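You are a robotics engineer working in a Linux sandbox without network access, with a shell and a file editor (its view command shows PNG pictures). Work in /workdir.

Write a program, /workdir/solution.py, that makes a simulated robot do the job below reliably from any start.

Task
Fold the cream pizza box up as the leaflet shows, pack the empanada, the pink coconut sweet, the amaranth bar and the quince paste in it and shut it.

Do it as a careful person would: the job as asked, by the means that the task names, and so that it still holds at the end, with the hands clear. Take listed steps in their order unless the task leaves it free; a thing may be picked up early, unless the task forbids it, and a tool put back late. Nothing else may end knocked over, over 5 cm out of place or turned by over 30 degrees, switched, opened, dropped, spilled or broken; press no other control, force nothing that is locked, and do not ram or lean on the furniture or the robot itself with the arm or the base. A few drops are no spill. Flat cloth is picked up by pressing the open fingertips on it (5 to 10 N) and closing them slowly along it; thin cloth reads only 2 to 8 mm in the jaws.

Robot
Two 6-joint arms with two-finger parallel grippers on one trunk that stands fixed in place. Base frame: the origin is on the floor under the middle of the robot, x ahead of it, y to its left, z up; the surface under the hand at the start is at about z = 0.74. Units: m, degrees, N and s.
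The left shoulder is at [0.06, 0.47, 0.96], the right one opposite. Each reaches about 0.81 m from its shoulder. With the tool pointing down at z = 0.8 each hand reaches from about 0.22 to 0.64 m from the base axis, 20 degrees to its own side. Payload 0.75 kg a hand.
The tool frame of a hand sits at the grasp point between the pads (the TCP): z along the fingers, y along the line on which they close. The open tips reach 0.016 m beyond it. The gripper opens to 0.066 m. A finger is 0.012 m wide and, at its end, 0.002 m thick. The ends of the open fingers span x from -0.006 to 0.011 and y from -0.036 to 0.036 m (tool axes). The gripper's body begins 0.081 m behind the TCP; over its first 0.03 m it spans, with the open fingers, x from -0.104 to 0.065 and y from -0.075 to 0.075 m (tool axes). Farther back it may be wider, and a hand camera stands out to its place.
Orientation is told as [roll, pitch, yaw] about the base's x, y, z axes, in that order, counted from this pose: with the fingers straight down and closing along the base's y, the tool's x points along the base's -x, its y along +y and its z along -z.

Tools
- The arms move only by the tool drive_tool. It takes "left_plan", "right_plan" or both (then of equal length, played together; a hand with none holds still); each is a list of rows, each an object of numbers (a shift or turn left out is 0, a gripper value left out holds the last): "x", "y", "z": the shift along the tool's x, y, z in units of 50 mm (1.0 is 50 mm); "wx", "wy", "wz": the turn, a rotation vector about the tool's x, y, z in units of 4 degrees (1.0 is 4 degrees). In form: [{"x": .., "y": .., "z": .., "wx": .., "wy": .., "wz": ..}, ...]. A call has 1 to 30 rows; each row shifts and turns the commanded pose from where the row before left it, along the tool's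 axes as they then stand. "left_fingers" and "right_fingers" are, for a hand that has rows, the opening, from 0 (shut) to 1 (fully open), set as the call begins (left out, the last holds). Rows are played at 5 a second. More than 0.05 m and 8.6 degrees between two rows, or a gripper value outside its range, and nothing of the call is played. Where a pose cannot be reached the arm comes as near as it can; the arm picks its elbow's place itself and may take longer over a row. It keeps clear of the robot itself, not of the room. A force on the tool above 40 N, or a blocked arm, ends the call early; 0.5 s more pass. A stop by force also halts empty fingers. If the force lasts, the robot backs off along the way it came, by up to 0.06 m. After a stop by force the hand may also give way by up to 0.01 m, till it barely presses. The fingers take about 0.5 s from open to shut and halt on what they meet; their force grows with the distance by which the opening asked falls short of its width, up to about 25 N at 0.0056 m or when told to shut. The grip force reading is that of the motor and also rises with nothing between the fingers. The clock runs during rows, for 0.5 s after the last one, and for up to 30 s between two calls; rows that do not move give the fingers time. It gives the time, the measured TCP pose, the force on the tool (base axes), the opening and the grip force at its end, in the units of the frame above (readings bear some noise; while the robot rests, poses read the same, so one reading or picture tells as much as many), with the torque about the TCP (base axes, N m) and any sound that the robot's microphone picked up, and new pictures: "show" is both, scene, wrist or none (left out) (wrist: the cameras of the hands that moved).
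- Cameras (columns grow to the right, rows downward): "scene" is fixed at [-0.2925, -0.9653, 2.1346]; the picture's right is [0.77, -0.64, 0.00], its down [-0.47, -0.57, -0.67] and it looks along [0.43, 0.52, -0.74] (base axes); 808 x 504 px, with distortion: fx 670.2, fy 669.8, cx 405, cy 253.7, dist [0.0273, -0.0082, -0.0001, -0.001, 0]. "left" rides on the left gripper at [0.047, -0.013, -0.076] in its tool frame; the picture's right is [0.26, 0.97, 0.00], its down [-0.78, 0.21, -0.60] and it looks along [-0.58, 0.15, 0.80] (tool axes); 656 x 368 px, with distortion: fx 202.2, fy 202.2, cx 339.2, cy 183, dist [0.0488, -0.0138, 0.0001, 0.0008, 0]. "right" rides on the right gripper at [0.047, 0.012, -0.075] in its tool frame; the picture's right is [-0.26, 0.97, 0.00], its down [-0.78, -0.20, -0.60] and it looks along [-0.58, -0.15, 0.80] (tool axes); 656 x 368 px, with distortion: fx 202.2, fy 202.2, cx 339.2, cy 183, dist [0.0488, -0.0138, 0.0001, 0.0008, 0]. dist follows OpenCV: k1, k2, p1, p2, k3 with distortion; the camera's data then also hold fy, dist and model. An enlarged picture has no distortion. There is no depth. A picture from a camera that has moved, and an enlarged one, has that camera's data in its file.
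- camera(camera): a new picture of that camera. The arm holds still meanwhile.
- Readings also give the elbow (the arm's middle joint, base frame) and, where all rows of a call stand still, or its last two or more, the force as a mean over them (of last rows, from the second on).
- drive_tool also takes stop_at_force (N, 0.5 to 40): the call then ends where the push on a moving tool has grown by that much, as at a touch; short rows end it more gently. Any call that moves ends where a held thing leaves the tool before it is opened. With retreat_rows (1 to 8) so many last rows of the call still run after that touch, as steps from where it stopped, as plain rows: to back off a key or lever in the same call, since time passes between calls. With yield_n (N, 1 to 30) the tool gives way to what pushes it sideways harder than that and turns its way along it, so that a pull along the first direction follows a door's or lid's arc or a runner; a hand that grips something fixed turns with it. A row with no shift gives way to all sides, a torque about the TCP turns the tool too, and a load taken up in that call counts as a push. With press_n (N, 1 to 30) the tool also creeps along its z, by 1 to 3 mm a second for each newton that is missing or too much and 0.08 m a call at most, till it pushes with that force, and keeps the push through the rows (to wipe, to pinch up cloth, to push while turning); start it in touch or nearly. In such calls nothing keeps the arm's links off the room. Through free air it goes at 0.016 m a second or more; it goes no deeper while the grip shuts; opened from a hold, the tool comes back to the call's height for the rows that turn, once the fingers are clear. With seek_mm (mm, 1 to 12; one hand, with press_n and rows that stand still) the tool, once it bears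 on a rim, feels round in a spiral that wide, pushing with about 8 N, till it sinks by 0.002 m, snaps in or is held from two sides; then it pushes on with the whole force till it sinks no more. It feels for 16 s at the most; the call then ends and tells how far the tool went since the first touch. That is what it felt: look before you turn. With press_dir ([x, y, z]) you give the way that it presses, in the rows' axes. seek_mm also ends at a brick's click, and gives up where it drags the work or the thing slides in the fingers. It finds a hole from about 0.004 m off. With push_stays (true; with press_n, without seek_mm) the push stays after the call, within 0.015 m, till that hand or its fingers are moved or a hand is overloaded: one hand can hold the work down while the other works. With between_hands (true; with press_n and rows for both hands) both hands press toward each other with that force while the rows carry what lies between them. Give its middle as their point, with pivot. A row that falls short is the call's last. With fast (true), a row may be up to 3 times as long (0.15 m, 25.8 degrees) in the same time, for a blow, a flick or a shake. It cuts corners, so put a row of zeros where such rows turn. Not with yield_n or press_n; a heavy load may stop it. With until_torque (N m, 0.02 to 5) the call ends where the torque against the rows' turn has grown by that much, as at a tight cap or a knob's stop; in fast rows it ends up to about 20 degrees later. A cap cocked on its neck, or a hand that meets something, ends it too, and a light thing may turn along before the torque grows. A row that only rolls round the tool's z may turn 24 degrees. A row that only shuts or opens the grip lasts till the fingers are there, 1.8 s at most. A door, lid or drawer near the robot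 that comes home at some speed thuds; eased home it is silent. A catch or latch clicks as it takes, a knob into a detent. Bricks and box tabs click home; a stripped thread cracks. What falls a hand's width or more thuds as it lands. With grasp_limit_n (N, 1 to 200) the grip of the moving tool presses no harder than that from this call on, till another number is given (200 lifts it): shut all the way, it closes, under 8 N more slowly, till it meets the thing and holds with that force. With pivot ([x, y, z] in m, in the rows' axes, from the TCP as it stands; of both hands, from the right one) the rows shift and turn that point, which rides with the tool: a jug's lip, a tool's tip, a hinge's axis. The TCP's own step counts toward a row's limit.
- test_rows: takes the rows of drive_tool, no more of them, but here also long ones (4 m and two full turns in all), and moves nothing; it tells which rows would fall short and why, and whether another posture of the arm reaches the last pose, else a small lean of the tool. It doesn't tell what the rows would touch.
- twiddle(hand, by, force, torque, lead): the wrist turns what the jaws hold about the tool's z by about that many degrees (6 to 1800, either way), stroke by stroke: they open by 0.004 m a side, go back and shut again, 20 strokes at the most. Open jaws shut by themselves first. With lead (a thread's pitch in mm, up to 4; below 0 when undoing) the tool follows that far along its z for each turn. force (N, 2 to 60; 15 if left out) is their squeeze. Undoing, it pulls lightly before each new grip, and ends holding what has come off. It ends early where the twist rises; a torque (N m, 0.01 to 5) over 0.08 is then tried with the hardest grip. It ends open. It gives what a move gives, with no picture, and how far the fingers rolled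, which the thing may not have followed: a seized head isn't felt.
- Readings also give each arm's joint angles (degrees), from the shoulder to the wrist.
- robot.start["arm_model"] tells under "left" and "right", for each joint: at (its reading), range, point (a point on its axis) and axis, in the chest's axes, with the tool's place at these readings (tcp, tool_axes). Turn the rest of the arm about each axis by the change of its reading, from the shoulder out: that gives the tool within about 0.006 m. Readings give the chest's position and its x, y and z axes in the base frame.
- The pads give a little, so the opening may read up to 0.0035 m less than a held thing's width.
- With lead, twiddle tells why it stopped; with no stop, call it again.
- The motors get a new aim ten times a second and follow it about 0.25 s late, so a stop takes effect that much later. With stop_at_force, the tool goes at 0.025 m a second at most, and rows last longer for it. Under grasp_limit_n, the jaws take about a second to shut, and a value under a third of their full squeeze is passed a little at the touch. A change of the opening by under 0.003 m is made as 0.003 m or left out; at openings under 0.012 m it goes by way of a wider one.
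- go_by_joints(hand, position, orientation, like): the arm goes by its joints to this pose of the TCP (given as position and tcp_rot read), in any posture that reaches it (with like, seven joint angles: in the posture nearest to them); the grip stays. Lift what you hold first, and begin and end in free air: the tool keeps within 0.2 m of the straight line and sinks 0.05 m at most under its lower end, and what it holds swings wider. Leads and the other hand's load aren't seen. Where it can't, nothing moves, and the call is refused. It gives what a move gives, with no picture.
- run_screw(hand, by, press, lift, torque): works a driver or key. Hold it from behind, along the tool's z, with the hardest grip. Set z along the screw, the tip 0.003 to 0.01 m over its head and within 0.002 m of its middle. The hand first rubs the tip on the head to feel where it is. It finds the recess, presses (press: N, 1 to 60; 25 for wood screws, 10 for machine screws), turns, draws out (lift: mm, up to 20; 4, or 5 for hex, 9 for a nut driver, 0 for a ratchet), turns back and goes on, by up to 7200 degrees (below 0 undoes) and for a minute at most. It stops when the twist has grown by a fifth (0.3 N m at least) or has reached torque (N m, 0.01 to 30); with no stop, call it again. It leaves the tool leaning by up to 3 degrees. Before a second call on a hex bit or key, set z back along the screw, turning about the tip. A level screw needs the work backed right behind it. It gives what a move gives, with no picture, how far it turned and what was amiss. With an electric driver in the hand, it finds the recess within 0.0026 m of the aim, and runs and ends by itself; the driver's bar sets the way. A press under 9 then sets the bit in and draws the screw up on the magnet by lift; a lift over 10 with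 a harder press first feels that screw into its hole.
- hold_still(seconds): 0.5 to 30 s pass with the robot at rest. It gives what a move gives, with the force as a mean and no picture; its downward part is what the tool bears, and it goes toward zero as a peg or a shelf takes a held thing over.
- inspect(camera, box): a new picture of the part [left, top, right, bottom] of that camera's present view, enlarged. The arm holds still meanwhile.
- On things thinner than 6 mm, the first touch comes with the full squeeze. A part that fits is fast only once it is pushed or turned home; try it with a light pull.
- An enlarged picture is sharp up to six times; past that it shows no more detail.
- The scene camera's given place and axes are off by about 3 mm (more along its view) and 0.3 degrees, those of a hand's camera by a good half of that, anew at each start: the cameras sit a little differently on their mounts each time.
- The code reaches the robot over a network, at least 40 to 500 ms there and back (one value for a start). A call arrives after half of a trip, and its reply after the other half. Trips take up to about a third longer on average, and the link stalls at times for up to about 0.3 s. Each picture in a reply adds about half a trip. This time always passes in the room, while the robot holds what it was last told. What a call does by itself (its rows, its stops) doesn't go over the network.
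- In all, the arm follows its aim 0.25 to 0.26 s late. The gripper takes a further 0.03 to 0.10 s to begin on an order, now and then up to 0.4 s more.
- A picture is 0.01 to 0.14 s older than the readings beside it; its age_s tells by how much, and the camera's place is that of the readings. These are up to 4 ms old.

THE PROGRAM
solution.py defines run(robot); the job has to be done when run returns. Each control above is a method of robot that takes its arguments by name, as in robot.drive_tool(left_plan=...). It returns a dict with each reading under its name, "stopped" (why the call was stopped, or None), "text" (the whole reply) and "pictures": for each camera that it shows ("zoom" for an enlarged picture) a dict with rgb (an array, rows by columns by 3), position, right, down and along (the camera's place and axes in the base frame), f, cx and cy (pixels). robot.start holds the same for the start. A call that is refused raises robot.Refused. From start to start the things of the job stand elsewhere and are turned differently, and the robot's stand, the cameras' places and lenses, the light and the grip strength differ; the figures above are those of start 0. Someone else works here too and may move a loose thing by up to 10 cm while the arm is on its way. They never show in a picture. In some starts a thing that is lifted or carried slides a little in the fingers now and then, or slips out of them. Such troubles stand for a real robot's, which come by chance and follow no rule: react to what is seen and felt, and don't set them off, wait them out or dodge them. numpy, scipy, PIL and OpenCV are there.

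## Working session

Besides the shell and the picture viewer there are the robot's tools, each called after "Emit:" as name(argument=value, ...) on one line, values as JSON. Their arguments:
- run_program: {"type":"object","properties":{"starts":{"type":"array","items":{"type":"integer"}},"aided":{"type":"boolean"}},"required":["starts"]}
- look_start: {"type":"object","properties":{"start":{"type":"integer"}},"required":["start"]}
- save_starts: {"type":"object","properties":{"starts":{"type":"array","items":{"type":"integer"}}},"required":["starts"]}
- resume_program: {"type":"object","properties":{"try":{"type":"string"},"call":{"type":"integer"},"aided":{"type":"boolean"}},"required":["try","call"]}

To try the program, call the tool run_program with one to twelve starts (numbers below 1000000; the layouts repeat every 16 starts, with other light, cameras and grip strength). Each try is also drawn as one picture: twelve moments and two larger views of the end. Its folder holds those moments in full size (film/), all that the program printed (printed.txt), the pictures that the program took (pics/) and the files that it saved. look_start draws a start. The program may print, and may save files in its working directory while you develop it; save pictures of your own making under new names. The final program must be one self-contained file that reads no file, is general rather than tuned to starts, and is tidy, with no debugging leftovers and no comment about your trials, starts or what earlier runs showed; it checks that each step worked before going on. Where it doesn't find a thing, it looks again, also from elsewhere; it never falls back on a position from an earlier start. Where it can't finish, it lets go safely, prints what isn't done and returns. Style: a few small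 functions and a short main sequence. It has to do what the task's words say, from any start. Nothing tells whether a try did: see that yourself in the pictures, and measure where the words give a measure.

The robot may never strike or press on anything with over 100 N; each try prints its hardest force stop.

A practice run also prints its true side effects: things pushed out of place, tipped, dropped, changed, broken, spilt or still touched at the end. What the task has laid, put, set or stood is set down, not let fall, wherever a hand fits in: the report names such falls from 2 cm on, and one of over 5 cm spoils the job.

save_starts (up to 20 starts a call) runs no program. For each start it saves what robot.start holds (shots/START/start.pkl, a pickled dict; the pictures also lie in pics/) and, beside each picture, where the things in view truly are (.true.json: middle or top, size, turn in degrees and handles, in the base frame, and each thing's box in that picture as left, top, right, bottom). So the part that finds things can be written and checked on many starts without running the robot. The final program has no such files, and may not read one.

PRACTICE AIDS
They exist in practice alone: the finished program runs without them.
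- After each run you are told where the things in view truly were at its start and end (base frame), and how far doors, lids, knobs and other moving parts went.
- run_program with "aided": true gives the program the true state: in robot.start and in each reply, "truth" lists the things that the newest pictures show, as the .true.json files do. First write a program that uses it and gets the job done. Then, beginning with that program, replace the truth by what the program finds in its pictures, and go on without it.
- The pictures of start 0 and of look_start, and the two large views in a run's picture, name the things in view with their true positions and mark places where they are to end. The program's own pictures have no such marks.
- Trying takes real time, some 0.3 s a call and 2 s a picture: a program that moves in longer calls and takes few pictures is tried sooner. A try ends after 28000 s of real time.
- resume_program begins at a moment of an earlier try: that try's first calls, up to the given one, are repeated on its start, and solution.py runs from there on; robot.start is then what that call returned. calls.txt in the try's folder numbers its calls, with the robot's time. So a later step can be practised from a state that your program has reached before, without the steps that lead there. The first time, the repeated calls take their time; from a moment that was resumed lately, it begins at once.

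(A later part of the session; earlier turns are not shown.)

```bash
cd /workdir && cat src/6_fold.py
```

```text
# ---------------------------------------------------------------- ways of bending card

PAD_SLOPE = 4.7
LOCKED = {'front wall': 90, 'wall top': 78, 'inner wall': 101, 'left side': 89, 'right side': 89,
          'left front ear': 90, 'right front ear': 90}


def crease(box, name, v=None):
    """Frame on the table under a panel's crease, with x pointing outward over the flat panel."""
    _, point, out, _ = PANELS[name]
    return box.T @ pose([point[0], point[1] if v is None else v, 0], turn(Z, out))


def length(name):
    _, point, out, outline = PANELS[name]
    return 48.4 if name == 'inner wall' else ((np.array(outline) - point) @ cs(out)).max()


def face(r, angle):
    """The point (x, z) on the outer face of a raised panel, r from its crease."""
    return r * cs(angle) + 1.5 * cs(angle - 90) + [0, 1.5]


def finger(H, x, z, lean, side, half, pitch=0, y=0):
    """Tool pose with one fingertip at (x, y, z) of the crease frame H: the outer one if half, which is half
    the opening, is positive. The wrist leans outward; side is 1 for the tool's y to point outward."""
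    R = turn(Y, lean) @ turn(X, pitch) @ turn(Z, -90 * side) @ DOWN
    return H @ pose(np.array([x, y, z]) - R @ (TIP + [0, side * half, 0]), R)


def sprung_back(angle):
    return 0.62 * (angle - 11)


def hold(arm, box, v, force, opening=60, lean=25, z=3):
    """Press both fingertips on the box's middle line."""
    at = lambda above: post(box.T, 0, v, z + above, 90 * arm.side, lean)
    approach(arm, box, lambda: at(10), 120, grip=opening, limit=200)
    arm.move([at(4), at(0)], step=3)
    arm.move(at(0), push=-force * Z)


def dragged(T, v, target):
    """Where the box comes to lie when the point v on its middle line is dragged to a target.
    Its friction acts as if it were spread at 140 mm round v = 75."""
    for point in np.linspace(apply(T, v * Y), target, 12)[1:]:
        step = apply(inv(T), point) - v * Y
        T = T @ pose(step) @ about(v * Y, Z, np.degrees((75 - v) * step[0] / ((75 - v) ** 2 + 140 ** 2)))
    return T


def plan_drag(arm, box, place, spots):
    """The spot and the target of the drag that brings the box nearest to a place, and no nearer to the leaflet."""
    def farthest(T):
        x, y, _ = apply(T, rim).T
        return x[y < 350].max()

    def cost(drag):
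        v, target = drag
        ends, T = np.array([apply(box.T, v * Y), target]), dragged(box.T, v, target)
        awkward = [np.linalg.norm((ends - arm.pivots[1])[:, :2], axis=1).max() - 605, abs(ends[0, 0] - 425) - 135,
                   farthest(T) - max(farthest(box.T), 585)]
        return np.linalg.norm(untwist(inv(place @ pose(75 * Y)) @ T @ pose(75 * Y)) * [1, 1, 0, 0, 0, 2.5]) + 20 * max(0, *awkward)

    rim = np.array([apply(inv(box.T) @ frame, point) for frame, point in zip(box.frames()[EDGES[0]], EDGES[1])])
    shares = [np.array([x, y, 0]) for x in (1, 0.5, 0) for y in (1, 0.5, 0)]
    return min(((v, share * apply(place, v * Y) + (1 - share) * apply(box.T, v * Y)) for v in spots for share in shares), key=cost)


def bring(arm, box, place, spots, play=(10, 3)):
    """Slide the box to a place under the shut fingertips, if it is not there."""
    at = lambda point, z: post(on_table(*point[:2]), 0, 0, z, 90 * arm.side, 25)
    for _ in range(12):
        if (gap(box.T, place) < play).all():
            return
        park(arm.other)
        v, target = plan_drag(arm, box, place, spots)
        approach(arm, box, lambda: at(apply(box.T, v * Y), 13), 120, grip=0, limit=200)
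        start = apply(box.T, v * Y)
        arm.move([at(start, 7), at(start, 3)], step=3)
        arm.move(at(start, 3), push=-12 * Z)
        arm.move(at(target, 3), step=10, push=6 * unit(target - start) - 12 * Z, rest=1)
        box.T = dragged(box.T, v, target)
        arm.move(up(arm.T, 30))
        arm.move(up(arm.goal, 70), grip=66)
        inspect(arm, box)
    require((gap(box.T, place) < np.multiply(play, 2)).all(), 'the box does not slide to its working place')


def crimp(arm, box, name, side, v=None, most=40, pitch=0):
    """Give a low panel a bend with one hand: the inner finger holds the card down, the outer one brings it up."""
    start, size = np.clip(box[name], 0, 50), length(name)
    edge, roll = face(size, start), np.interp(start, [0, 6, 35, 55], [-2.4, -2, 0, 17])
    anchor = np.array([max(edge[0] - (61 - (edge[1] - 3) * cs(roll)[1]) / cs(roll)[0], -45), 3.0])
    on_pad = max((edge - anchor) @ cs(roll + 90), 0)

    def jaws(angle):
        """The roll and the opening that keep the panel's edge at the same place on the pad."""
        d = face(size, angle) - anchor
        roll = bearing(d) - np.degrees(np.arcsin(on_pad / np.linalg.norm(d)))
        return roll, d @ cs(roll) - on_pad * np.tan(np.radians(PAD_SLOPE))

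    def at(roll, opening, above=0):
        z = 3 + above + 2 * max(cs(roll)[1], 0) + 6 * abs(cs(pitch)[1])
        return finger(crease(box, name, v), anchor[0], z, -roll, side, -opening / 2, pitch)

    end, double = start, name == 'inner wall'
    while end < (80 if double or start > 4 else 36) and jaws(end + 2)[0] < most:
        end += 2
    push, squeeze = -(22 if start < 15 else 19) * Z, np.interp(on_pad, [4, 15], [14, 6])
    approach(arm, box, lambda: at(roll, 66, edge[1] + 10), 100, grip=66, limit=10)
    arm.move([at(roll, 66, 10), at(roll, 66, 4), at(roll, 66)], step=6)
    arm.move(at(roll, 66), push=push)
    for angle in np.linspace(start, end, int(np.ceil((end - start) / 18)) + 1):
        roll, opening = jaws(angle)
        arm.move(at(roll, opening - 2), rate=4, push=push, grip=opening - squeeze, rest=5 * (angle == start))
    if end > 40:
        arm.wait(2)
    rest = max(sprung_back(end), start)
    for angle in np.linspace(end, rest + 6, int(np.ceil((end - rest) / 26)) + 1)[1:]:
        roll, opening = jaws(angle)
        arm.move(at(roll, opening - 1), rate=4, push=-8 * Z, grip=opening - 1)
    arm.move(at(roll, opening, 4), grip=opening + 3, rest=1)
    opening = min(opening + 10, 66)
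    free = at(roll, opening, 5) @ pose([0, 0, -on_pad - 12])
    arm.move([at(roll, opening, 5), free, up(free, 30)], step=12, grip=opening)
    box.expect(name, max(rest - 10 * double, start), 7)
    arm.move(pose((80 if double else -80) * crease(box, name)[:3, 0]) @ up(arm.goal, max(TABLE + 100 - arm.goal[2, 3], 0)))
    inspect(arm, box, 100)


def sweep(arm, box, name, side, end, seconds, v=None, lean=15, pitch=0):
    """Bring a raised panel over with the pad of the outer finger, while the other hand holds the box."""
    def tip(angle):
        return face(length(name), angle) - np.interp(angle, [12, 25, 50], [9, 12, 8]) * cs(max(angle, 90 - lean - PAD_SLOPE))

    at = lambda p: finger(crease(box, name, v), *p, lean, side, 22.5, pitch)
    first = lambda: np.maximum(tip(box[name]), [-99, 2.5])
    approach(arm, box, lambda: at(first() + [9, 25]), grip=45)
    arm.move([at(first() + [8, 1]), at(first())], step=6)
    angles = np.arange(min(box[name] + 5, end - 15), end - 14, 5)
    arm.move([at(tip(angle)) for angle in angles], step=10)
    aim = angles[-1]
    for child, (parent, *_) in PANELS.items():
        if parent == name:
            box.expect(child, -8, 5, 5)
    for _ in range(5):
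        reached = lambda: bearing(apply(inv(crease(box, name, v)), arm.tip(side))[::2] - [0, 1.5]) + 2
        box.expect(name, reached(), 6)
        look(arm, box)
        if reached() > end - 2:
            break
        aim = min(aim + 0.7 * (end - reached()), end + 25)
        arm.move(at(tip(aim)), step=3)
    arm.wait(seconds)
    back = 0.55 * end - 5
    arm.move([at(tip(angle)) for angle in np.linspace(aim, back, 8)[1:]] + [at(tip(back) + [6, 25])], step=10)
    box.expect(name, sprung_back(end) + 3, 8)
    inspect(arm, box)


def turn_ear(arm, box, wall, end, r):
    """Sweep an ear inward with the tip of the outer finger, low down so that its side wall stays upright.
    The left hand does the back ears and the right hand the front ones."""
    su, sv = (-1 if wall == 'left' else 1), arm.side
    side, ear = f'{wall} side', f'{wall} {"back" if sv > 0 else "front"} ear'

    def at(angle, out=0, z=7):
        c, s = cs(angle)
        return post(box.T, su * (62.5 - r * s + 2 * c + out), sv * (89.2 + r * c + 2 * s), z, sv * 90, 20)

    splay = lambda: (r + 12) * max(-cs(box[ear])[1], 0)
    out = lambda: 47 * cs(box[side])[0] + splay() + 9
    approach(arm, box, lambda: at(0, out(), 60), grip=40)
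    arm.move([at(0, out(), 25), at(0, 8 + splay())], step=12)
    arm.move([at(angle) for angle in np.linspace(0, end, 19)], step=10)
    arm.wait(4)
    arm.move([at(angle) for angle in np.linspace(end, 60, 6)[1:]] + [at(55, 0, 65)], step=12)
    box.expect(ear, 70, 12)
    box.expect(side, doubt=4)
    inspect(arm, box)


def nudge(arm, box, wall):
    """Push a side wall in until its ears stand on the floor of the box."""
    at = lambda out, z: post(box.T, (-1 if wall == 'left' else 1) * (63 + out), -52, z, -90, 20)
    approach(arm, box, lambda: at(22, 65), 90, grip=40)
    arm.move([at(22, 38), at(-7, 38)], step=8, rest=2)
    arm.move([at(16, 38), at(16, 70)], step=12)
    box.expect(f'{wall} side', doubt=4)


def pinch_ear(arm, box, wall, end):
    """Straddle a side wall and squeeze its back ear against it."""
    su, ear = (-1 if wall == 'left' else 1), f'{wall} back ear'

    def at(angle, opening=46, back=0, z=8):
        c, s = cs(angle)
        return post(box.T, su * (81.5 - 36 * s + 1.5 * c + opening / 2), 89.2 + 36 * c + 1.5 * s + back, z, 90, 20)

    approach(arm, box, lambda: at(box[ear], 46, 22, 62), 100, grip=46, limit=8)
    arm.move([at(box[ear], 46, 14, 30), at(box[ear], 46, 9)], step=12)
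    arm.move([at(angle) for angle in np.linspace(box[ear], 115, 7)], step=10)
    for angle in (128, 142, end):
        opening = 1.5 + cs(angle) @ [-1.5, 36]
        arm.move(at(angle, opening), step=4, grip=opening - 2, rest=1)
    arm.wait(4)
    arm.move([at(angle) for angle in np.linspace(end - 15, 75, 6)] + [at(75, 46, 10, 65)], step=12, grip=46)
    box.expect(ear, sprung_back(end), 9)
    inspect(arm, box, 100)


def curl_front(arm, box):
    """Give the front wall a first bend, then curl the inner wall back over it."""
    def tip(angle):
        wall = np.interp(angle, [30, 70, 105, 130], [16, 26, 26, 14])
        top = wall + np.interp(angle, [25, 60], [2, 11])
        edge = 49.1 * cs(wall) + 6.8 * cs(top) + face(48.4, top + angle)
        return edge - 15 * cs(max(top + angle, 78 - PAD_SLOPE))

    at = lambda p, lean=12: finger(crease(box, 'front wall'), *p, lean, -1, 20)
    approach(arm, box, lambda: at((114, 30), 33), grip=40, limit=200)
    start = box['inner wall']
    arm.move([at((110, 2.5), 33), at((66, 2.5), 33)], step=8)
    arm.move([at(face(66, angle), 33) for angle in range(8, 41, 8)], step=8, rest=5)
    arm.move([at(face(68, 14), 33), at(tip(start) + [4, -3])], step=8)
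    arm.move([at(tip(angle)) for angle in np.arange(start + 5, 151, 5)], step=8)
    arm.wait(15)
    arm.move([at(tip(angle)) for angle in np.linspace(150, 90, 6)[1:]] + [at((75, 55)), at((85, 75))], step=10)
    box.expect('front wall', 11, 5)
    box.expect('wall top', 0, 2)
    box.expect('inner wall', 85, 12)
    inspect(arm, box, 120)


def roll_front(arm, box):
    """Raise the front wall, then pinch the inner wall down behind the ears. The hand keeps its hold."""
    def tip(angle):
        return face(56, angle) - np.interp(angle, [12, 25, 50, 80], [7, 12, 12, 13]) * cs(max(angle, 55))

    H = lambda: crease(box, 'front wall')
    at = lambda p, lean, y=52, opening=66: finger(H(), *p, lean, -1, opening / 2, 0, y)
    first = lambda: np.maximum(tip(box['front wall']), [0, 2])
    approach(arm, box, lambda: at(first() + [36, 40], 30, 0), 120, grip=66, limit=12)
    inward = -H()[:3, 0]
    arm.move([at(first() + [16, 0], 30, 0), at(first(), 30, 0)], step=6)
    arm.move([at(tip(angle), 30, 0) for angle in np.linspace(box['front wall'], 84, 18)[1:]], step=8, push=0.7 * inward)
    arm.wait(10)
    arm.move([at(tip(65), 30, 0), at(face(44, 42), 38, 0), at(face(44, 42), 38), at(face(31, 42), 40)], step=8)
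    arm.move([at(face(31, angle), 40) for angle in (55, 68, 80)], step=6, push=inward)
    spot, lag = face(31, 83), np.zeros(2)
    for lean, squeeze in ((38, 6), (32, 7), (26, 7), (20, 8), (14, 9), (8, 10), (3, 12), (-2, 12)):
        lag = np.clip(lag + 0.5 * (spot - apply(inv(H()), arm.tip(-1))[::2]), -6, 6)
        arm.move(at(spot + lag, lean, opening=min(arm.width - 4, 42)), step=4, rate=2, grip=0, limit=squeeze, push=-3 * Z, rest=2)
    for lean, z, squeeze in ((0, 24, 12), (0, 18, 12), (0, 16, 200), (-4, 14, 200)):
        arm.move(at((1.5 + lag[0] / 2, z), lean, opening=arm.width), grip=0, limit=squeeze, push=-12 * Z, rest=3)
    for name, angle in LOCKED.items():
        box.expect(name, angle, 2)
    box.expect('wall top', 58, 5)
    box.expect('inner wall', 121, 5)


def press_front(left, right, box):
    """Press on the wall top until the tabs click into their slots, while the right hand pinches the wall."""
    at = lambda z, u=-66, v=-82: post(box.T, u, v, z, 155, 34, 55)
    left.move(up(left.goal, 70))
    approach(left, box, lambda: at(75, -70, 20), 90, grip=0, limit=200)
    left.move(at(62), step=15)
    left.move(at(53), step=4)
    for force in (12, 22, 28, 33, 37, 41, 45):
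        if not clicked(left):
            left.move(at(50), push=-force * Z, rest=2)
        if not clicked(left) and force in (12, 33):
            right.move(right.goal, grip=0, limit=10 if force < 30 else 16, push=-(14 if force < 30 else 24) * Z, rest=2)
    left.move([at(58), at(64, -70, -40), at(80, -70, 20)], step=12)
    require(clicked(left), 'the tabs of the inner wall are not in their slots')
    right.move(right.goal, grip=0, limit=200, push=-8 * Z)
    for name, angle in LOCKED.items():
        box.expect(name, angle, 0.7, 0)


def clicked(arm):
    return 'click' in arm.heard + arm.other.heard


def on_lid(wall, lid, r, out=1.5):
    """The point (v, z) that is r along the lid from its crease and out from its outer face."""
    return [86.7, 1.5] + 48.9 * cs(wall) + r * cs(wall + lid) + out * cs(wall + lid - 90)


def lift_lid(arm, box, end=62):
    """Pinch the lid's flap and lift it until the back wall keeps a bend."""
    def at(wall, r=15, out=1):
        angle = wall + box['flap'] + np.interp(wall, [0, end], [2, -4])
        return finger(box.T @ pose(R=turn(Z, 90)), *(on_lid(wall, 0, 163.4 + out, 0) + r * cs(angle)), 90 - angle, 1, 0)

    start = max(box['back wall'], 0)
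    approach(arm, box, lambda: at(start, 55, 0), grip=36, limit=200)
    arm.move(at(start, 15, 0), step=12)
    arm.move(at(start, 15, 0), grip=0, rest=3)
    arm.move([at(wall) for wall in np.arange(start + 2, end + 1, 2)], step=15)
    arm.wait(5)
    arm.move([at(wall) for wall in np.linspace(end, 26, 8)[1:]], step=15)
    arm.move(at(26), grip=40, rest=1)
    arm.move(at(26, 65))
    box.expect('back wall', 21, 4)
    box.expect('lid', 1, 2)
    box.expect('flap', doubt=3)
    inspect(arm, box)


def behind_lid(box, u, wall, lid=0, r=None):
    """Tool pose with the shut fingers on the outside of the lid."""
    lean = np.interp(wall, [50, 90], [43, 35])
    r = r or np.interp(wall + lid, [60, 90, 120], [141, 110, 80])
    v, z = on_lid(wall, lid, r, 1.5 + (163.4 - r) * np.tan(np.radians(max(104 - lean - wall, 0))))
    return post(box.T, u, v + 6 * cs(lean)[0], z - 12 * cs(lean)[1], 90, lean)


def raise_lid(arm, box, u):
    """Reach under the half-raised lid and stand it and the back wall up."""
    start = lambda: box['back wall'] + 0.7 * box['lid'] + 4
    away = lambda v, z: pose(box.T[:3, :3] @ [0, v, z]) @ behind_lid(box, u, start() - 3)
    approach(arm, box, lambda: away(60, 20), 210, grip=0, limit=200)
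    arm.move([away(40, 0), away(0, 0)], step=12)
    arm.move([behind_lid(box, u, wall) for wall in np.arange(start(), 91, 2)], step=15)


def prop_lid(arm, box):
    """Bend the back wall so far that the lid stays half open."""
    raise_lid(arm, box, 0)
    arm.move([behind_lid(box, 0, 90, lid, 110) for lid in range(3, 22, 3)], step=15)
    arm.wait(15)
    path = [behind_lid(box, 0, wall) for wall in range(90, 47, -6)]
    arm.move(path + [pose(40 * box.T[:3, 1]) @ path[-1]], step=15)
    box.expect('back wall', 43, 5)
    box.expect('lid', 6, 4)
    inspect(arm, box, 210)


def swing_lid(left, right, box):
    """Bring the lid over until its flap hangs above the front wall."""
    hold(right, box, -82, 15, lean=38, z=50)
    raise_lid(left, box, 20)
    left.move([behind_lid(box, 20, 90, lid) for lid in range(3, 64, 3)], step=15)
    right.move([right.T @ pose([0, 0, -20]), pose(-60 * box.T[:3, 1]) @ right.T @ pose([0, 0, -30])])
    left.move([behind_lid(box, 20, 90, lid) for lid in (66, 69)], step=15)
    box.expect('back wall', 90, 1.5)
    box.expect('lid', 66, 3)


def tuck_lid(left, right, box):
    """Straddle the lid's front corner, squeeze the flap in behind the front wall and press the lid home."""
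    def corner(lid, fold, above=0, opening=None, shift=0):
        """The pose and the opening with one tip on the lid and the other on the face of the flap."""
        top = on_lid(90, lid, 128.4, 1.5 + above)
        d = top - (on_lid(90, lid, 163.4, 0) + 27 * cs(90 + lid + fold) + 1.5 * cs(lid + fold))
        opening = opening or np.linalg.norm(d)
        return finger(box.T @ pose(R=turn(Z, -90)), -top[0] - shift, top[1] + 1, bearing(d), -1, -opening / 2), opening

    behind = lambda v, z: post(box.T, 0, v + 5.4, z, 90, 25)
    along = lambda T, point: apply(inv(box.T) @ T, point)[1]
    approach(right, box, lambda: corner(68, box['flap'] + 28, 14, 66)[0], 180, grip=66, limit=200)
    flap, shift = box['flap'], 0
    right.move(corner(72, flap + 20, 0, 66)[0], step=5)
    left.move([up(left.goal, 20), behind(110, 75), behind(102, 22)], grip=60)
    left.move(behind(87.5, 22), step=4)
    right.move(corner(72, flap - 12, 0, 66)[0], step=5)
    for fold in [*np.linspace(flap, 108, 6), 108, 108]:
        T, opening = corner(72, fold, shift=shift)
        right.move(T, step=4, grip=opening, rest=1)
        slid = max(along(left.T, TIP + 6 * X) - 88.2, 0)
        shift += 0.7 * (along(corner(72, fold)[0], TIP) + slid - along(right.T, TIP))
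    right.move(corner(80, 103, shift=shift)[0], step=4, rest=1)
    right.move(corner(80, 72, 0, 52, shift / 2)[0], step=4, grip=52)
    right.move(corner(81, 72, 0, 66)[0], step=4, grip=66)
    right.move(corner(91, 62, 0, 66)[0], step=4, push=-6 * Z, rest=2)
    left.move([behind(105, 22), behind(120, 120)])
    right.move(up(right.T, 120), step=12)
    box.expect('back wall', 88, 3)
    box.expect('lid', 92, 4)
    box.expect('flap', 86, 4)
```

```bash
cd /workdir && cat src/7_food.py src/8_main.py src/dev.py
```

```text
# ---------------------------------------------------------------- the food

def oblong(length, width):
    return np.array([(1, 1), (-1, 1), (-1, -1), (1, -1)]) * [length / 2, width / 2]


def arc(radii, span, y=0):
    return np.array([cs(angle) * radii + [0, y] for angle in range(0, span + 1, 15)])


# A tint is (red - green, green - blue) / red. The place is in the box; the lean keeps it within reach.
Food = namedtuple('Food', 'name top symmetry tints plain place lean')
FOODS = [
    Food('empanada', arc([39.5, 37], 180, -18.5), 360, [(0.28, 0.3), (0.33, 0.34)], 0.45, (-31, 35), 18),
    Food('amaranth bar', oblong(70, 36), 180, [(0.12, 0.215)], 0.25, (32, 38), 18),
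    Food('pink coconut sweet', arc([23, 23], 345), 1, [(0.2, -0.11), (0.28, -0.15)], 0.4, (-27, -36), 8),
    Food('quince paste', oblong(50, 36), 180,
         [(0.7, 0.08), (0.62, 0.07), (0.54, 0.02), (0.46, -0.02), (0.38, -0.04), (0.3, -0.04)], 0.5, (32, -32), 8)]
BOARD = 9
WOOD_AND_CARD = [(0.2, 0.19), (0.24, 0.19), (0.04, 0.05), (0.1, 0.1)]
LOOKOUTS = [(350, -290, 210, 180, 10, 0), (470, -290, 190, 180, 10, 0), (400, -200, 170, -90, 18, 90),
            (340, -260, 200, -60, 8, -40), (400, -60, 150, -90, 18, 90)]


def likeness(view, food):
    """For each pixel, the chance that it shows this food."""
    red, green, blue = cv2.split(cv2.GaussianBlur(view.rgb, (0, 0), 1))
    tint = np.stack([red - green, green - blue], -1) / (red[..., None] + 2)
    near = lambda tints: np.exp(-np.min([((tint - own) ** 2).sum(-1) for own in tints], axis=0) / 0.003)
    total = sum(near(other.tints) for other in FOODS) + near(WOOD_AND_CARD) + 0.01
    return (near(food.tints) / total * view.clear).astype(np.float32)


def spot(view, food, near, reach):
    """How plainly the food is seen within reach of a point and on its level, and the pose of its underside."""
    steps = np.arange(-reach - 50, reach + 51, 2.0)
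    ground = np.stack([*np.meshgrid(steps, steps), np.full((len(steps),) * 2, 14)], -1) + near
    table = view.sample(likeness(view, food), view.project(ground)) * (apply(inv(view.T), ground)[..., 2] > 25)
    fits = []
    for yaw in range(0, food.symmetry, 4):
        corners = np.round(8 * food.top @ turn(Z, yaw)[:2, :2].T + 400).astype(np.int32)
        shape = cv2.fillConvexPoly(np.zeros((51, 51), np.uint8), corners, 1, shift=4)
        around = cv2.dilate(shape, np.ones((13, 13))) - shape
        template = shape / shape.sum() - 1.5 * around / around.sum()
        _, best, _, cell = cv2.minMaxLoc(cv2.matchTemplate(table, template.astype(np.float32), cv2.TM_CCORR))
        fits.append((best, 2 * cell[0] - reach, 2 * cell[1] - reach, yaw))
    best, x, y, yaw = max(fits)
    return best, pose(near + [x, y, 0], turn(Z, yaw))


def locate(view, food, near, reach):
    score, T = spot(view, food, near, reach)
    return T if score > food.plain else None


def grasp(food, T, ahead):
    """Tool pose that takes the food across its width, with the camera looking roughly along a bearing."""
    look = 0 if cs(heading(T) - ahead)[0] > 0 else 180
    return post(T, 0, 0, 4.5, look + 180, food.lean, look)


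def hover(arm, food):
    """Find the food and stop above it, where it is seen to lie still; give the pose that takes it."""
    for lookout in LOOKOUTS * 2:
        arm.travel(post(on_table(0, 0), *lookout), 130, grip=66)
        T, ahead = locate(arm.view(), food, np.array([450, -230, TABLE + BOARD]), 260), 30
        for _ in range(3):
            if T is None:
                break
            goal = grasp(food, T, ahead)
            arm.travel(up(goal, 55), 90)
            T, ahead = locate(arm.view(), food, T[:3, 3], 120), heading(-goal)
            if T is not None and gap(grasp(food, T, ahead), goal)[0] < 15:
                return grasp(food, T, ahead)
    raise Mishap(f'the {food.name} cannot be found')


def holding(arm):
    return 12 < arm.width < 52


def take(arm, food):
    """Feel with the open fingers whether the food lies on the board or lower, and take it gently."""
    goal = hover(arm, food)
    arm.move([up(goal, 30), goal], step=8)
    arm.move(up(goal, -10), step=2.5)
    if arm.T[2, 3] < goal[2, 3] - 7:
        goal = up(goal @ pose([-4, 0, 0]), -7.5)
    arm.move(goal, rest=1)
    arm.move(goal, grip=0, limit=4, rest=7)
    arm.move(up(goal, 30), step=8)
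    return goal


def set_down(arm, T):
    arm.move(up(T, 10), step=10)
    arm.move(T, step=3, rest=1)
    arm.move(T, grip=arm.width + 8, rest=3)
    arm.move([T @ pose([0, 0, -30]), up(T @ pose([0, 0, -30]), 45)], step=10)


def put(arm, box, food):
    """Carry the food low up to the box, lift it over the front wall and set it down in its place."""
    at = lambda z, v=food.place[1]: grasp(food, box.T @ pose([food.place[0], v, z], turn(Z, 90)), heading(box.T) + 90)
    for path in (lambda: [at(39, -145), at(62, -140), at(62)], lambda: at(62)):
        require(look(arm, box), 'the box is not where it was')
        if not holding(arm):
            return
        arm.move(path(), step=18)
    set_down(arm, at(3))


def packed(view, box, food):
    """Whether the food lies in the box, clear of where the wings and the flap come down."""
    T = locate(view, food, apply(box.T, 3 * Z), 70)
    if T is None:
        return False
    u, v, _ = apply(inv(box.T) @ T, np.insert(food.top, 2, 0, axis=1)).T
    return np.abs(u).max() < 72 and -70 < v.min() and v.max() < 88


def pack_one(arm, box, food):
    for _ in range(4):
        taken = take(arm, food)
        try:
            put(arm, box, food)
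        except Mishap:
            if holding(arm):
                arm.travel(up(taken, 30), 90)
                set_down(arm, taken)
            raise
        if packed(arm.view(), box, food):
            return
    raise Mishap(f'the {food.name} is not in the box')
# ---------------------------------------------------------------- the steps

SIDES_PLACE, FRONT_PLACE, LID_PLACE = on_table(400, 125), on_table(388, 45), on_table(395, -45)
FLOOR, LID = [-35, 0, 30], [190, 225, 260]


def bend(box, name, least, action, tries=3):
    """Work on a panel until it is seen to stand at the least angle; action is told how often it has failed."""
    for failures in range(tries):
        if box[name] >= least:
            return
        box.working = [name]
        action(failures)
    require(box[name] >= least, f'the {name} does not stay folded')


def calibrate_left(left, right, box):
    park(right)
    calibrate(left, box, 30, 4)
    bring(left, box, SIDES_PLACE, FLOOR + LID + [110, 150], (25, 8))
    calibrate(left, box, 30)


def calibrate_right(left, right, box):
    bring(left, box, SIDES_PLACE, FLOOR + LID)
    park(left)
    calibrate(right, box, 0.7)
    right.calibrated, before = False, box.copy()
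    require(look(left, box) and gap(box.T, before.T)[0] < 6, 'the blank has been moved')
    right.calibrated = True
    box.adopt(before)


def fold_sides(left, right, box):
    bring(left, box, SIDES_PLACE, FLOOR + LID)
    park(right)
    bend(box, 'right side', 8, lambda _: crimp(left, box, 'right side', 1, 55))
    bend(box, 'left side', 8, lambda _: crimp(left, box, 'left side', -1, 30))
    left.travel(post(box.T, -20, 130, 100, 90, 10, -90))
    hold(right, box, -65, 22)
    bend(box, 'left side', 74, lambda again: sweep(left, box, 'left side', -1, 139 + 4 * again, 25, 58, 8, 8))
    bend(box, 'right side', 74, lambda again: sweep(left, box, 'right side', 1, 139 + 4 * again, 25, 58, 15, -10))
    for wall in ('left', 'right'):
        bend(box, f'{wall} back ear', 50, lambda _: turn_ear(left, box, wall, 135, 38))


def fold_front_ears(left, right, box):
    bring(left, box, FRONT_PLACE, FLOOR + LID)
    hold(left, box, 42, 15)
    bend(box, 'inner wall', 22, lambda _: crimp(right, box, 'inner wall', -1, most=38, pitch=12), 6)
    for wall in ('left', 'right'):
        bend(box, f'{wall} front ear', 68, lambda again: turn_ear(right, box, wall, 135 + 5 * again, 42))
        nudge(right, box, wall)


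def fold_front(left, right, box):
    bring(left, box, FRONT_PLACE, FLOOR + LID, (13, 4))
    hold(left, box, 42, 24, 24)
    bend(box, 'inner wall', 68, lambda _: curl_front(right, box))
    roll_front(right, box)
    press_front(left, right, box)
    for wall in ('left', 'right'):
        bend(box, f'{wall} back ear', 82, lambda again: pinch_ear(left, box, wall, 150 + 5 * again))
    right.move(right.T, grip=40, rest=2)
    right.move(pose(-15 * box.T[:3, 1]) @ up(right.goal, 60))


def fold_lid_panels(left, right, box):
    bring(left, box, LID_PLACE, FLOOR + LID)
    park(right)
    bend(box, 'right wing', 8, lambda _: crimp(left, box, 'right wing', 1, 240))
    bend(box, 'flap', 8, lambda _: crimp(left, box, 'flap', 1))
    bend(box, 'left wing', 8, lambda _: crimp(left, box, 'left wing', -1, 240))
    left.travel(post(box.T, 0, 300, 100, 90, 10))
    hold(right, box, 146, 22, lean=33)
    bend(box, 'left wing', 89, lambda again: sweep(left, box, 'left wing', 1, 155 + 5 * again, 5, 258, 8, 4))
    bend(box, 'right wing', 89, lambda again: sweep(left, box, 'right wing', -1, 155 + 5 * again, 5, 258, 15, -15))
    bend(box, 'flap', 48, lambda again: sweep(left, box, 'flap', 1, 104 + 5 * again, 10))
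    left.travel(post(box.T, 0, 300, 100, 90, 10))


def open_lid(left, right, box):
    if box['back wall'] < 5:
        bring(left, box, LID_PLACE, FLOOR + LID[:2], (18, 6))
        left.travel(post(box.T, 0, 300, 100, 90, 10))
    hold(right, box, 10, 15, lean=28)
    bend(box, 'back wall', 14, lambda _: lift_lid(left, box))
    bend(box, 'back wall', 35, lambda _: prop_lid(left, box))
    inspect(right, box)


def pack(left, right, box):
    def missing():
        right.travel(post(box.T, 0, -20, 140, -90, 8, 90), grip=66)
        require(look(right, box), 'the box is not where it was')
        view = right.view()
        return [food for food in FOODS if not packed(view, box, food)]

    park(left)
    foods = missing()
    if len(foods) == len(FOODS):
        bring(right, box, LID_PLACE, FLOOR, (30, 10))
    for food in foods:
        pack_one(right, box, food)
    require(not missing(), 'not all of the food is in the box')


def shut(left, right, box):
    box.working = ['back wall', 'lid']
    swing_lid(left, right, box)
    tuck_lid(left, right, box)
    right.wait(10)
    inspect(right, box)
    require(box['back wall'] > 82 and box['back wall'] + box['lid'] > 175, 'the lid does not stay shut')


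STEPS = [(calibrate_left, 'bringing the blank within reach'), (calibrate_right, 'calibrating both arms'),
         (fold_sides, 'the side walls and back ears'), (fold_front_ears, 'the front ears'), (fold_front, 'the front wall'),
         (fold_lid_panels, 'the wings and the flap'), (open_lid, 'the back wall'), (pack, 'packing'), (shut, 'shutting the lid')]


def withdraw(left, right):
    """Let go, draw both hands back along their fingers and park them."""
    for arm in (left, right):
        with suppress(Mishap):
            arm.move(arm.T, grip=arm.width + 20, limit=200, rest=2)
            arm.move(arm.T @ pose([0, 0, -50]), step=10)
    for arm in (left, right):
        with suppress(Mishap):
            park(arm)


def attempt(step, left, right, box):
    """Do a step; after a mishap let go, look afresh and try again."""
    for failures in range(4):
        try:
            if failures and step is not calibrate_left:
                find(left, box)
            step(left, right, box)
            return True
        except Mishap as mishap:
            print(f'{step.__name__}: {mishap}')
            withdraw(left, right)
    return False


def run(robot):
    left, right = Arm(robot, 'left'), Arm(robot, 'right')
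    left.other, right.other = right, left
    box = Box(on_table(430, 100))
    for done, (step, _) in enumerate(STEPS):
        if not attempt(step, left, right, box):
            return print('Not done: ' + '; '.join(words for _, words in STEPS[done:]))
    print('The box is folded, packed and shut.')




# ================================================================ development hooks
import os, pickle, sys, time
np.set_printoptions(precision=1, suppress=True, linewidth=250)
LOG = open('log.txt', 'a')
def log(*a): print(*a, file=LOG, flush=True)
SH = dict(zip(NAMES, '- FW WT IW BW LID LF SL FL BL WL SR FR BR WR'.split()))
D = dict(truth={}, fresh=set(), G=None, n=0, time=0, T=None, said=np.zeros(len(NAMES)))
RESCUE, RESCUE_FOOD, STOP, MISHAPS = True, False, None, 2
def tname(n): return 'cream pizza box ' + {'flap': 'lid flap', 'left wing': 'left lid wing', 'right wing': 'right lid wing'}.get(n, n)
def where(skip=('look', 'approach', 'inspect', 'bend', '<lambda>', 'run', 'call', 'play', 'move', 'travel', 'send', 'dump', 'note')):
    f, out = sys._getframe(1), []
    while f:
        c = f.f_code.co_name
        if f.f_code.co_filename == where.__code__.co_filename and c not in skip and not c.startswith('dev_'):
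            k = f.f_locals.get('name', f.f_locals.get('wall', '')) if len(out) == 0 else ''
            out.append(c + (':' + SH.get(k, k)[:4] if isinstance(k, str) and k else ''))
        f = f.f_back
    return out[0] if out else ''
class Spy:
    def __init__(s, robot): s.robot, s.start, s.Refused = robot, robot.start, robot.Refused; s.note(robot.start)
    def note(s, r):
        D['time'] = r.get('time', D['time'])
        T = {t['name']: t for t in r.get('truth', [])}
        D['truth'].update(T); D['fresh'] |= set(T)
        if 'cream pizza box' in T:
            b = T['cream pizza box']; yaw = np.radians(b['yaw'])
            A, B = [(0, 0)], [b['centre'][:2]]
            for n, p in {'left side': (-81.5, 0), 'right side': (81.5, 0), 'front wall': (0, -86.5), 'back wall': (0, 86.7)}.items():
                if tname(n) in T: A.append(p); B.append(T[tname(n)]['pivot'][:2])
            A, B = np.array(A), 1000 * np.array(B); a, c = A - A.mean(0), B - B.mean(0)
            if len(A) > 2: yaw = np.clip(np.arctan2((a[:, 0] * c[:, 1] - a[:, 1] * c[:, 0]).sum(), (a * c).sum()), yaw - .0087, yaw + .0087)
            R = turn(Z, np.degrees(yaw)); D['T'] = pose(np.r_[B.mean(0) - R[:2, :2] @ A.mean(0), TABLE], R)
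        if r.get('stopped'): log('  STOP', where(), r['stopped'][:70])
        for l in r.get('text', '').split('\n'):
            if 'heard' in l or 'short' in l: log('  TEXT', D['time'], l[:160])
    def __getattr__(s, n):
        def dev_call(**k):
            try: r = getattr(s.robot, n)(**k)
            except s.Refused as e: log('  REFUSED', where(), str(e)[:200]); raise
            s.note(r); return r
        return dev_call
def true_angles(): return np.array([D['truth'].get(tname(n), {}).get('now', 0.) for n in NAMES])
def said(every=False):
    A = true_angles(); s = ' '.join('%s%d' % (SH[n], round(a)) for n, a, o in zip(NAMES, A, D['said']) if abs(a - o) > 2.5 or every and abs(a) > 2)
    D['said'] = np.where(np.abs(A - D['said']) > 2.5, A, D['said']); return s
view0 = Arm.view
def dev_view(arm):
    p = arm.robot.camera(camera=arm.hand)['pictures'][arm.hand]; C = arm.T @ inv(arm.fk(arm.q))
    v = View(p, arm.gains, C, arm.mount); D.setdefault('views', []).append(((p, arm.gains, C, arm.mount), arm.hand, arm.q, arm.width)); return v
Arm.view = dev_view
def dump(kind, **k):
    os.makedirs('data', exist_ok=True); D['n'] += 1
    pickle.dump(dict(k, views=D['views'], true=D['T'], G=D['G'], A=true_angles(), fresh=np.array([tname(n) in D['fresh'] for n in NAMES]), truth=D['truth'], tag=where()), open('data/%03d_%s.pkl' % (D['n'], kind), 'wb'))
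look0 = look
def dev_look(arm, box, *a, **k):
    D['views'], D['fresh'] = [], set(); prior = box.copy()
    ok = look0(arm, box, *a, **k)
    dump('look', prior=prior.__dict__, args=(a, k))
    if D['T'] is None: log(D['n'], where(), ok); return ok
    T, A = D['G'] @ D['T'], true_angles(); fresh = np.array([tname(n) in D['fresh'] for n in NAMES])
    e, da = untwist(inv(T) @ box.T)[[0, 1, 5]], (box.angles - A) * fresh
    bad = not ok or np.abs(e / [3, 3, 1.7]).max() > 1 or np.abs(da).max() > 6
    moved = untwist(inv(prior.T) @ T)[[0, 1, 5]]; s = said()
    if bad or s or np.abs(moved / [5, 5, 2.5]).max() > 1:
        log(D['n'], where(), s, *(['moved %s' % moved.round().astype(int)] if np.abs(moved / [5, 5, 2.5]).max() > 1 else []),
            *(['| OFF' if ok else '| LOST', e.round().astype(int), *['%s%+d' % (SH[n], d) for n, d in zip(NAMES, da) if abs(d) > 6]] if bad else []))
    if RESCUE and bad:
        box.T, box.angles, box.doubts = T, np.where(fresh, A, box.angles), np.where(fresh, np.minimum(box.doubts, 2), box.doubts); return True
    return ok
look = dev_look
locate0 = locate
def true_food(food):
    t = D['truth'].get(food.name)
    return None if t is None else D['G'] @ pose([1000 * t['centre'][0], 1000 * t['centre'][1], 1000 * t['foot_top_z'][0]], turn(Z, t['yaw']))
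def dev_locate(view, food, near, reach):
    D['views'] = D['views'][-1:]; score, _ = spot(view, food, near, reach); T = locate0(view, food, near, reach); R = true_food(food)
    dump('food', food=food.name, near=near, reach=reach)
    if R is None: log(D['n'], where(), food.name[:4], '%.2f' % score, None if T is None else T[:3, 3].round()); return T
    e = None if T is None else untwist(inv(R) @ T)[[0, 1, 2, 5]]
    if e is not None: e[3] = (e[3] + 90) % 180 - 90 if food.symmetry > 1 else 0
    if (e is None) != (where() == 'packed' and np.abs(apply(inv(D['G'] @ D['T']), R[:3, 3])).max() > 80) or e is not None and np.abs(e / [4, 4, 4, 6]).max() > 1 or where() == 'packed' and score > .2: log(D['n'], where(), food.name[:4], '%.2f' % score, None if e is None else e.round().astype(int), apply(inv(D['G'] @ D['T']), R[:3, 3]).round().astype(int), round(heading(R)))
    return R if RESCUE_FOOD and food.name in D['fresh'] and (e is None or np.abs(e / [5, 8, 4, 8]).max() > 1) else T
locate = dev_locate
take0, put0 = take, put
def dev_take(arm, food): T = take0(arm, food); log('  width %.1f z %.1f' % (arm.width, apply(T, TIP)[2] - TABLE)); return T
take = dev_take
calibrate0 = calibrate
def dev_calibrate(arm, box, play, *a):
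    D['views'] = []; before = box.T
    try: calibrate0(arm, box, play, *a)
    finally:
        dump('cal', before=before, play=play, start={k: v for k, v in arm.robot.start.items() if k != 'truth'})
        if D['T'] is not None and play > 5: D['G'] = box.T @ inv(D['T'])
        log('cal', arm.hand, arm.offsets, untwist(arm.mount), *([untwist(inv(D['T']) @ box.T)[[0, 1, 5]]] if D['T'] is not None else []))
calibrate = dev_calibrate
def zoom(robot, box, half=130):
    c = D['scene']; v = apply(box.T, [0, 0, 20]) / 1000 - c['position']; z = v @ c['along']
    u, w, h = c['cx'] + c['f'] * (v @ c['right']) / z, c['cy'] + c['f'] * (v @ c['down']) / z, c['f'] * half / 1000 / z
    robot.inspect(camera='scene', box=[int(max(0, u - h * 1.6)), int(max(0, w - h)), int(min(808, u + h * 1.6)), int(min(504, w + h))])
def mark(name, left, right, box):
    left.robot.camera(camera='scene'); r = left.robot.hold_still(seconds=0.5)
    log('MARK', name, r['time'], *([D['T'][:2, 3].round(), round(heading(D['T'])), said(True)] if D['T'] is not None else []), time.strftime('%M:%S'))
    state = dict(name=name, arms=[{k: v for k, v in a.__dict__.items() if k not in ('robot', 'other')} for a in (left, right)], box=box.__dict__, D={k: v for k, v in D.items() if k != 'views'})
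    pickle.dump(state, open('/workdir/tmp/marks/%.1f_%.4f.pkl' % (r['time'], r['left_position'][0]), 'wb'))
def resumed(robot):
    s = robot.start
    off = lambda f: abs(float(f.split('_')[0]) - s['time']) + 1000 * abs(float(f.split('_')[1][:-4]) - s['left_position'][0])
    f = min(os.listdir('/workdir/tmp/marks'), key=off); assert off(f) < 1.5, f
    m = pickle.load(open('/workdir/tmp/marks/' + f, 'rb')); D.update(m['D'])
    left, right, box = Arm.__new__(Arm), Arm.__new__(Arm), Box(np.eye(4)); box.__dict__.update(m['box'])
    for a, b, d in zip((left, right), (right, left), m['arms']): a.__dict__.update(dict(calibrated=True), **d, robot=robot, other=b)
    return left, right, box, m['name']
def run(robot):
    robot = Spy(robot); names = [s.__name__ for s, _ in STEPS]; first = 0
    if robot.start['time'] > 0:
        left, right, box, name = resumed(robot); first = names.index(name) + 1
    else:
        left, right = Arm(robot, 'left'), Arm(robot, 'right'); left.other, right.other = right, left
        box = Box(on_table(430, 100)); D['scene'] = {k: v for k, v in robot.start['pictures']['scene'].items() if k != 'rgb'}
    def dev_step(step):
        def dev_wrapped(*a):
            try: step(*a)
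            except Mishap as e:
                import traceback
                zoom(robot, box); robot.camera(camera='scene')
                log('MISHAP', e, '<'.join('%s:%d' % (f.name, f.lineno) for f in traceback.extract_tb(e.__traceback__)[:0:-1] if f.name not in ('require', '<lambda>') and f.name[:4] != 'dev_'), said(True))
                D['mishaps'] = D.get('mishaps', 0) + 1
                if D['mishaps'] > MISHAPS: raise StopIteration
                raise
        dev_wrapped.__name__ = step.__name__
        if step.__name__ == 'calibrate_left': globals()['calibrate_left'] = dev_wrapped
        return dev_wrapped
    for step, _ in STEPS[first:]:
        try:
            if not attempt(dev_step(step), left, right, box): return log('FAILED', step.__name__)
        except StopIteration: return log('FAILED', step.__name__)
        mark(step.__name__, left, right, box)
        if step.__name__ == STOP: break
    zoom(robot, box)
```

```bash
cd /workdir && ls runs | tail -12; cat lgs.sh; ./lgs.sh 059 | cut -c1-170 | head -230
```

```text
054_start1
055_start1
056_start1
057_start1
058_start10
058_start11
058_start5
059_start10
059_start11
059_start13
059_start2
060_start13
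#!/bin/bash
# ./lgs.sh RUN [regex] -> the lines of note in all logs of a run
cd /workdir; for D in runs/$1_*/; do echo "== $D"; grep -E "${2:-MISHAP|FAILED|STOP|REFUSED|LOST|TEXT|MARK shut|^cal}" $D/log.txt | cut -c1-${3:-170}; grep -A12 Traceback $D/printed.txt | tail -3; done
== runs/059_start10/
cal left [-0.3 -0.1 -0.1  2.5 -0.8  4.1] [-1.2 -0.6 -0.3  0.  -0.  -0. ] [ 3.9 -4.2 -0.6]
cal left [-0.6 -0.  -0.   2.6 -0.8  4.2] [-1.3 -0.6 -0.4  0.  -0.  -0. ] [ 3.2 -2.  -0.2]
cal right [-1.4 -0.   0.   3.8  0.3 -1.6] [ 1.5  1.4 -1.  -0.  -0.  -0.1] [ 2.6 -2.4 -0.1]
  TEXT 735.8 heard: click, click
MISHAP not all of the food is in the box pack:1326 FW90 WT79 IW100 BW42 LID7 LF63 SL89 FL90 BL89 WL96 SR89 FR90 BR90 WR96
132 put  moved [  3 -85   0] | LOST [-3 85  0]
MISHAP not all of the food is in the box pack:1326 FW90 WT79 IW100 BW42 LID7 LF63 SL89 FL90 BL89 WL96 SR89 FR90 BR90 WR96
148 put  moved [  2 -89   0] | LOST [-3 89  0]
MISHAP not all of the food is in the box pack:1326 FW90 WT79 IW100 BW41 LID7 LF63 SL89 FL90 BL89 WL96 SR89 FR90 BR90 WR96
FAILED pack
== runs/059_start11/
cal left [ 0.1 -0.1 -0.4 -2.4 -1.2  1.6] [1.1 0.4 0.9 0.  0.1 0. ] [11.4 -2.3  0.6]
MISHAP the box does not slide to its working place bring:790<calibrate_left:1241 
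cal left [ 0.1 -0.4 -0.1 -2.4 -1.3  1.7] [0.3 0.5 0.9 0.  0.2 0.1] [11.2  1.8  0.7]
cal left [ 0.  -0.4 -0.2 -2.4 -1.3  1.7] [0.4 0.3 1.1 0.  0.2 0.1] [9.7 7.2 0.7]
cal right [ 0.5 -0.2  0.2  0.4 -1.3 -2.8] [ 1.8 -0.9 -2.6 -0.   0.  -0. ] [9.4 7.9 0.7]
  TEXT 1120.5 heard: click, click
MISHAP not all of the food is in the box pack:1326 FW90 WT78 IW101 BW43 LID7 LF62 SL89 FL90 BL88 WL99 SR89 FR90 BR91 WR98
169 put  moved [  7 -88  -3] | LOST [-11  87   3]
MISHAP not all of the food is in the box pack:1326 FW90 WT78 IW101 BW41 LID6 LF62 SL89 FL90 BL88 WL99 SR89 FR90 BR91 WR98
FAILED pack
== runs/059_start13/
cal left [ 0.4  0.   0.3 -3.6 -0.7  0.4] [ 0.1 -0.5 -3.9  0.2 -0.1 -0.1] [8.5 4.7 0.9]
cal left [ 0.4 -0.1  0.4 -3.6 -0.7  0.3] [ 0.  -0.8 -3.5  0.2 -0.1 -0.1] [6.2 7.  0.7]
cal right [-0.2 -0.  -0.1  3.  -1.8  4.8] [-0.1 -3.4 -1.1  0.  -0.1 -0. ] [4.3 8.  0.7]
  STOP roll_front stopped in row 2 (right hand): the held thing left the tool; the comma
  TEXT 1074.1 heard: click, click
MISHAP the box does not slide to its working place bring:790<fold_lid_panels:1290 FW90 WT77 IW102 SL90 FL90 BL94 SR89 FR90 BR97
MISHAP the box does not slide to its working place bring:790<fold_lid_panels:1290 FW90 WT77 IW102 SL90 FL90 BL94 SR89 FR90 BR97
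MISHAP the box does not slide to its working place bring:790<fold_lid_panels:1290 FW90 WT77 IW102 SL90 FL90 BL94 SR89 FR90 BR97
FAILED fold_lid_panels
== runs/059_start2/
cal left [-0.8 -0.  -0.1  5.2  1.1  2.1] [1.  0.4 1.2 0.2 0.2 0.1] [-6.1 -7.3 -0.8]
cal left [-0.7  0.1 -0.1  5.2  1.   2.1] [1.  0.6 0.5 0.1 0.2 0.1] [-8.1 -7.7 -0.9]
cal right [-1.8 -0.4  0.1  2.8  1.5 -0.4] [-0.3 -0.1 -3.3 -0.2 -0.2 -0.1] [-8.  -7.7 -1. ]
  STOP roll_front stopped in row 4 (right hand): the held thing left the tool; the comma
MISHAP the right hand cannot reach there joints:163<move:236<roll_front:959<fold_front:1281 FW90 WT48 IW124 SL87 FL90 BL62 SR87 FR90 BR63
MISHAP the tabs of the inner wall are not in their slots press_front:979<fold_front:1282 FW34 WT28 IW86 SL77 FL76 BL62 SR85 FR79 BR63
MISHAP the box does not slide to its working place bring:790<fold_front:1278 FW34 WT24 IW75 SL77 FL76 BL62 SR85 FR79 BR63
FAILED fold_front
```

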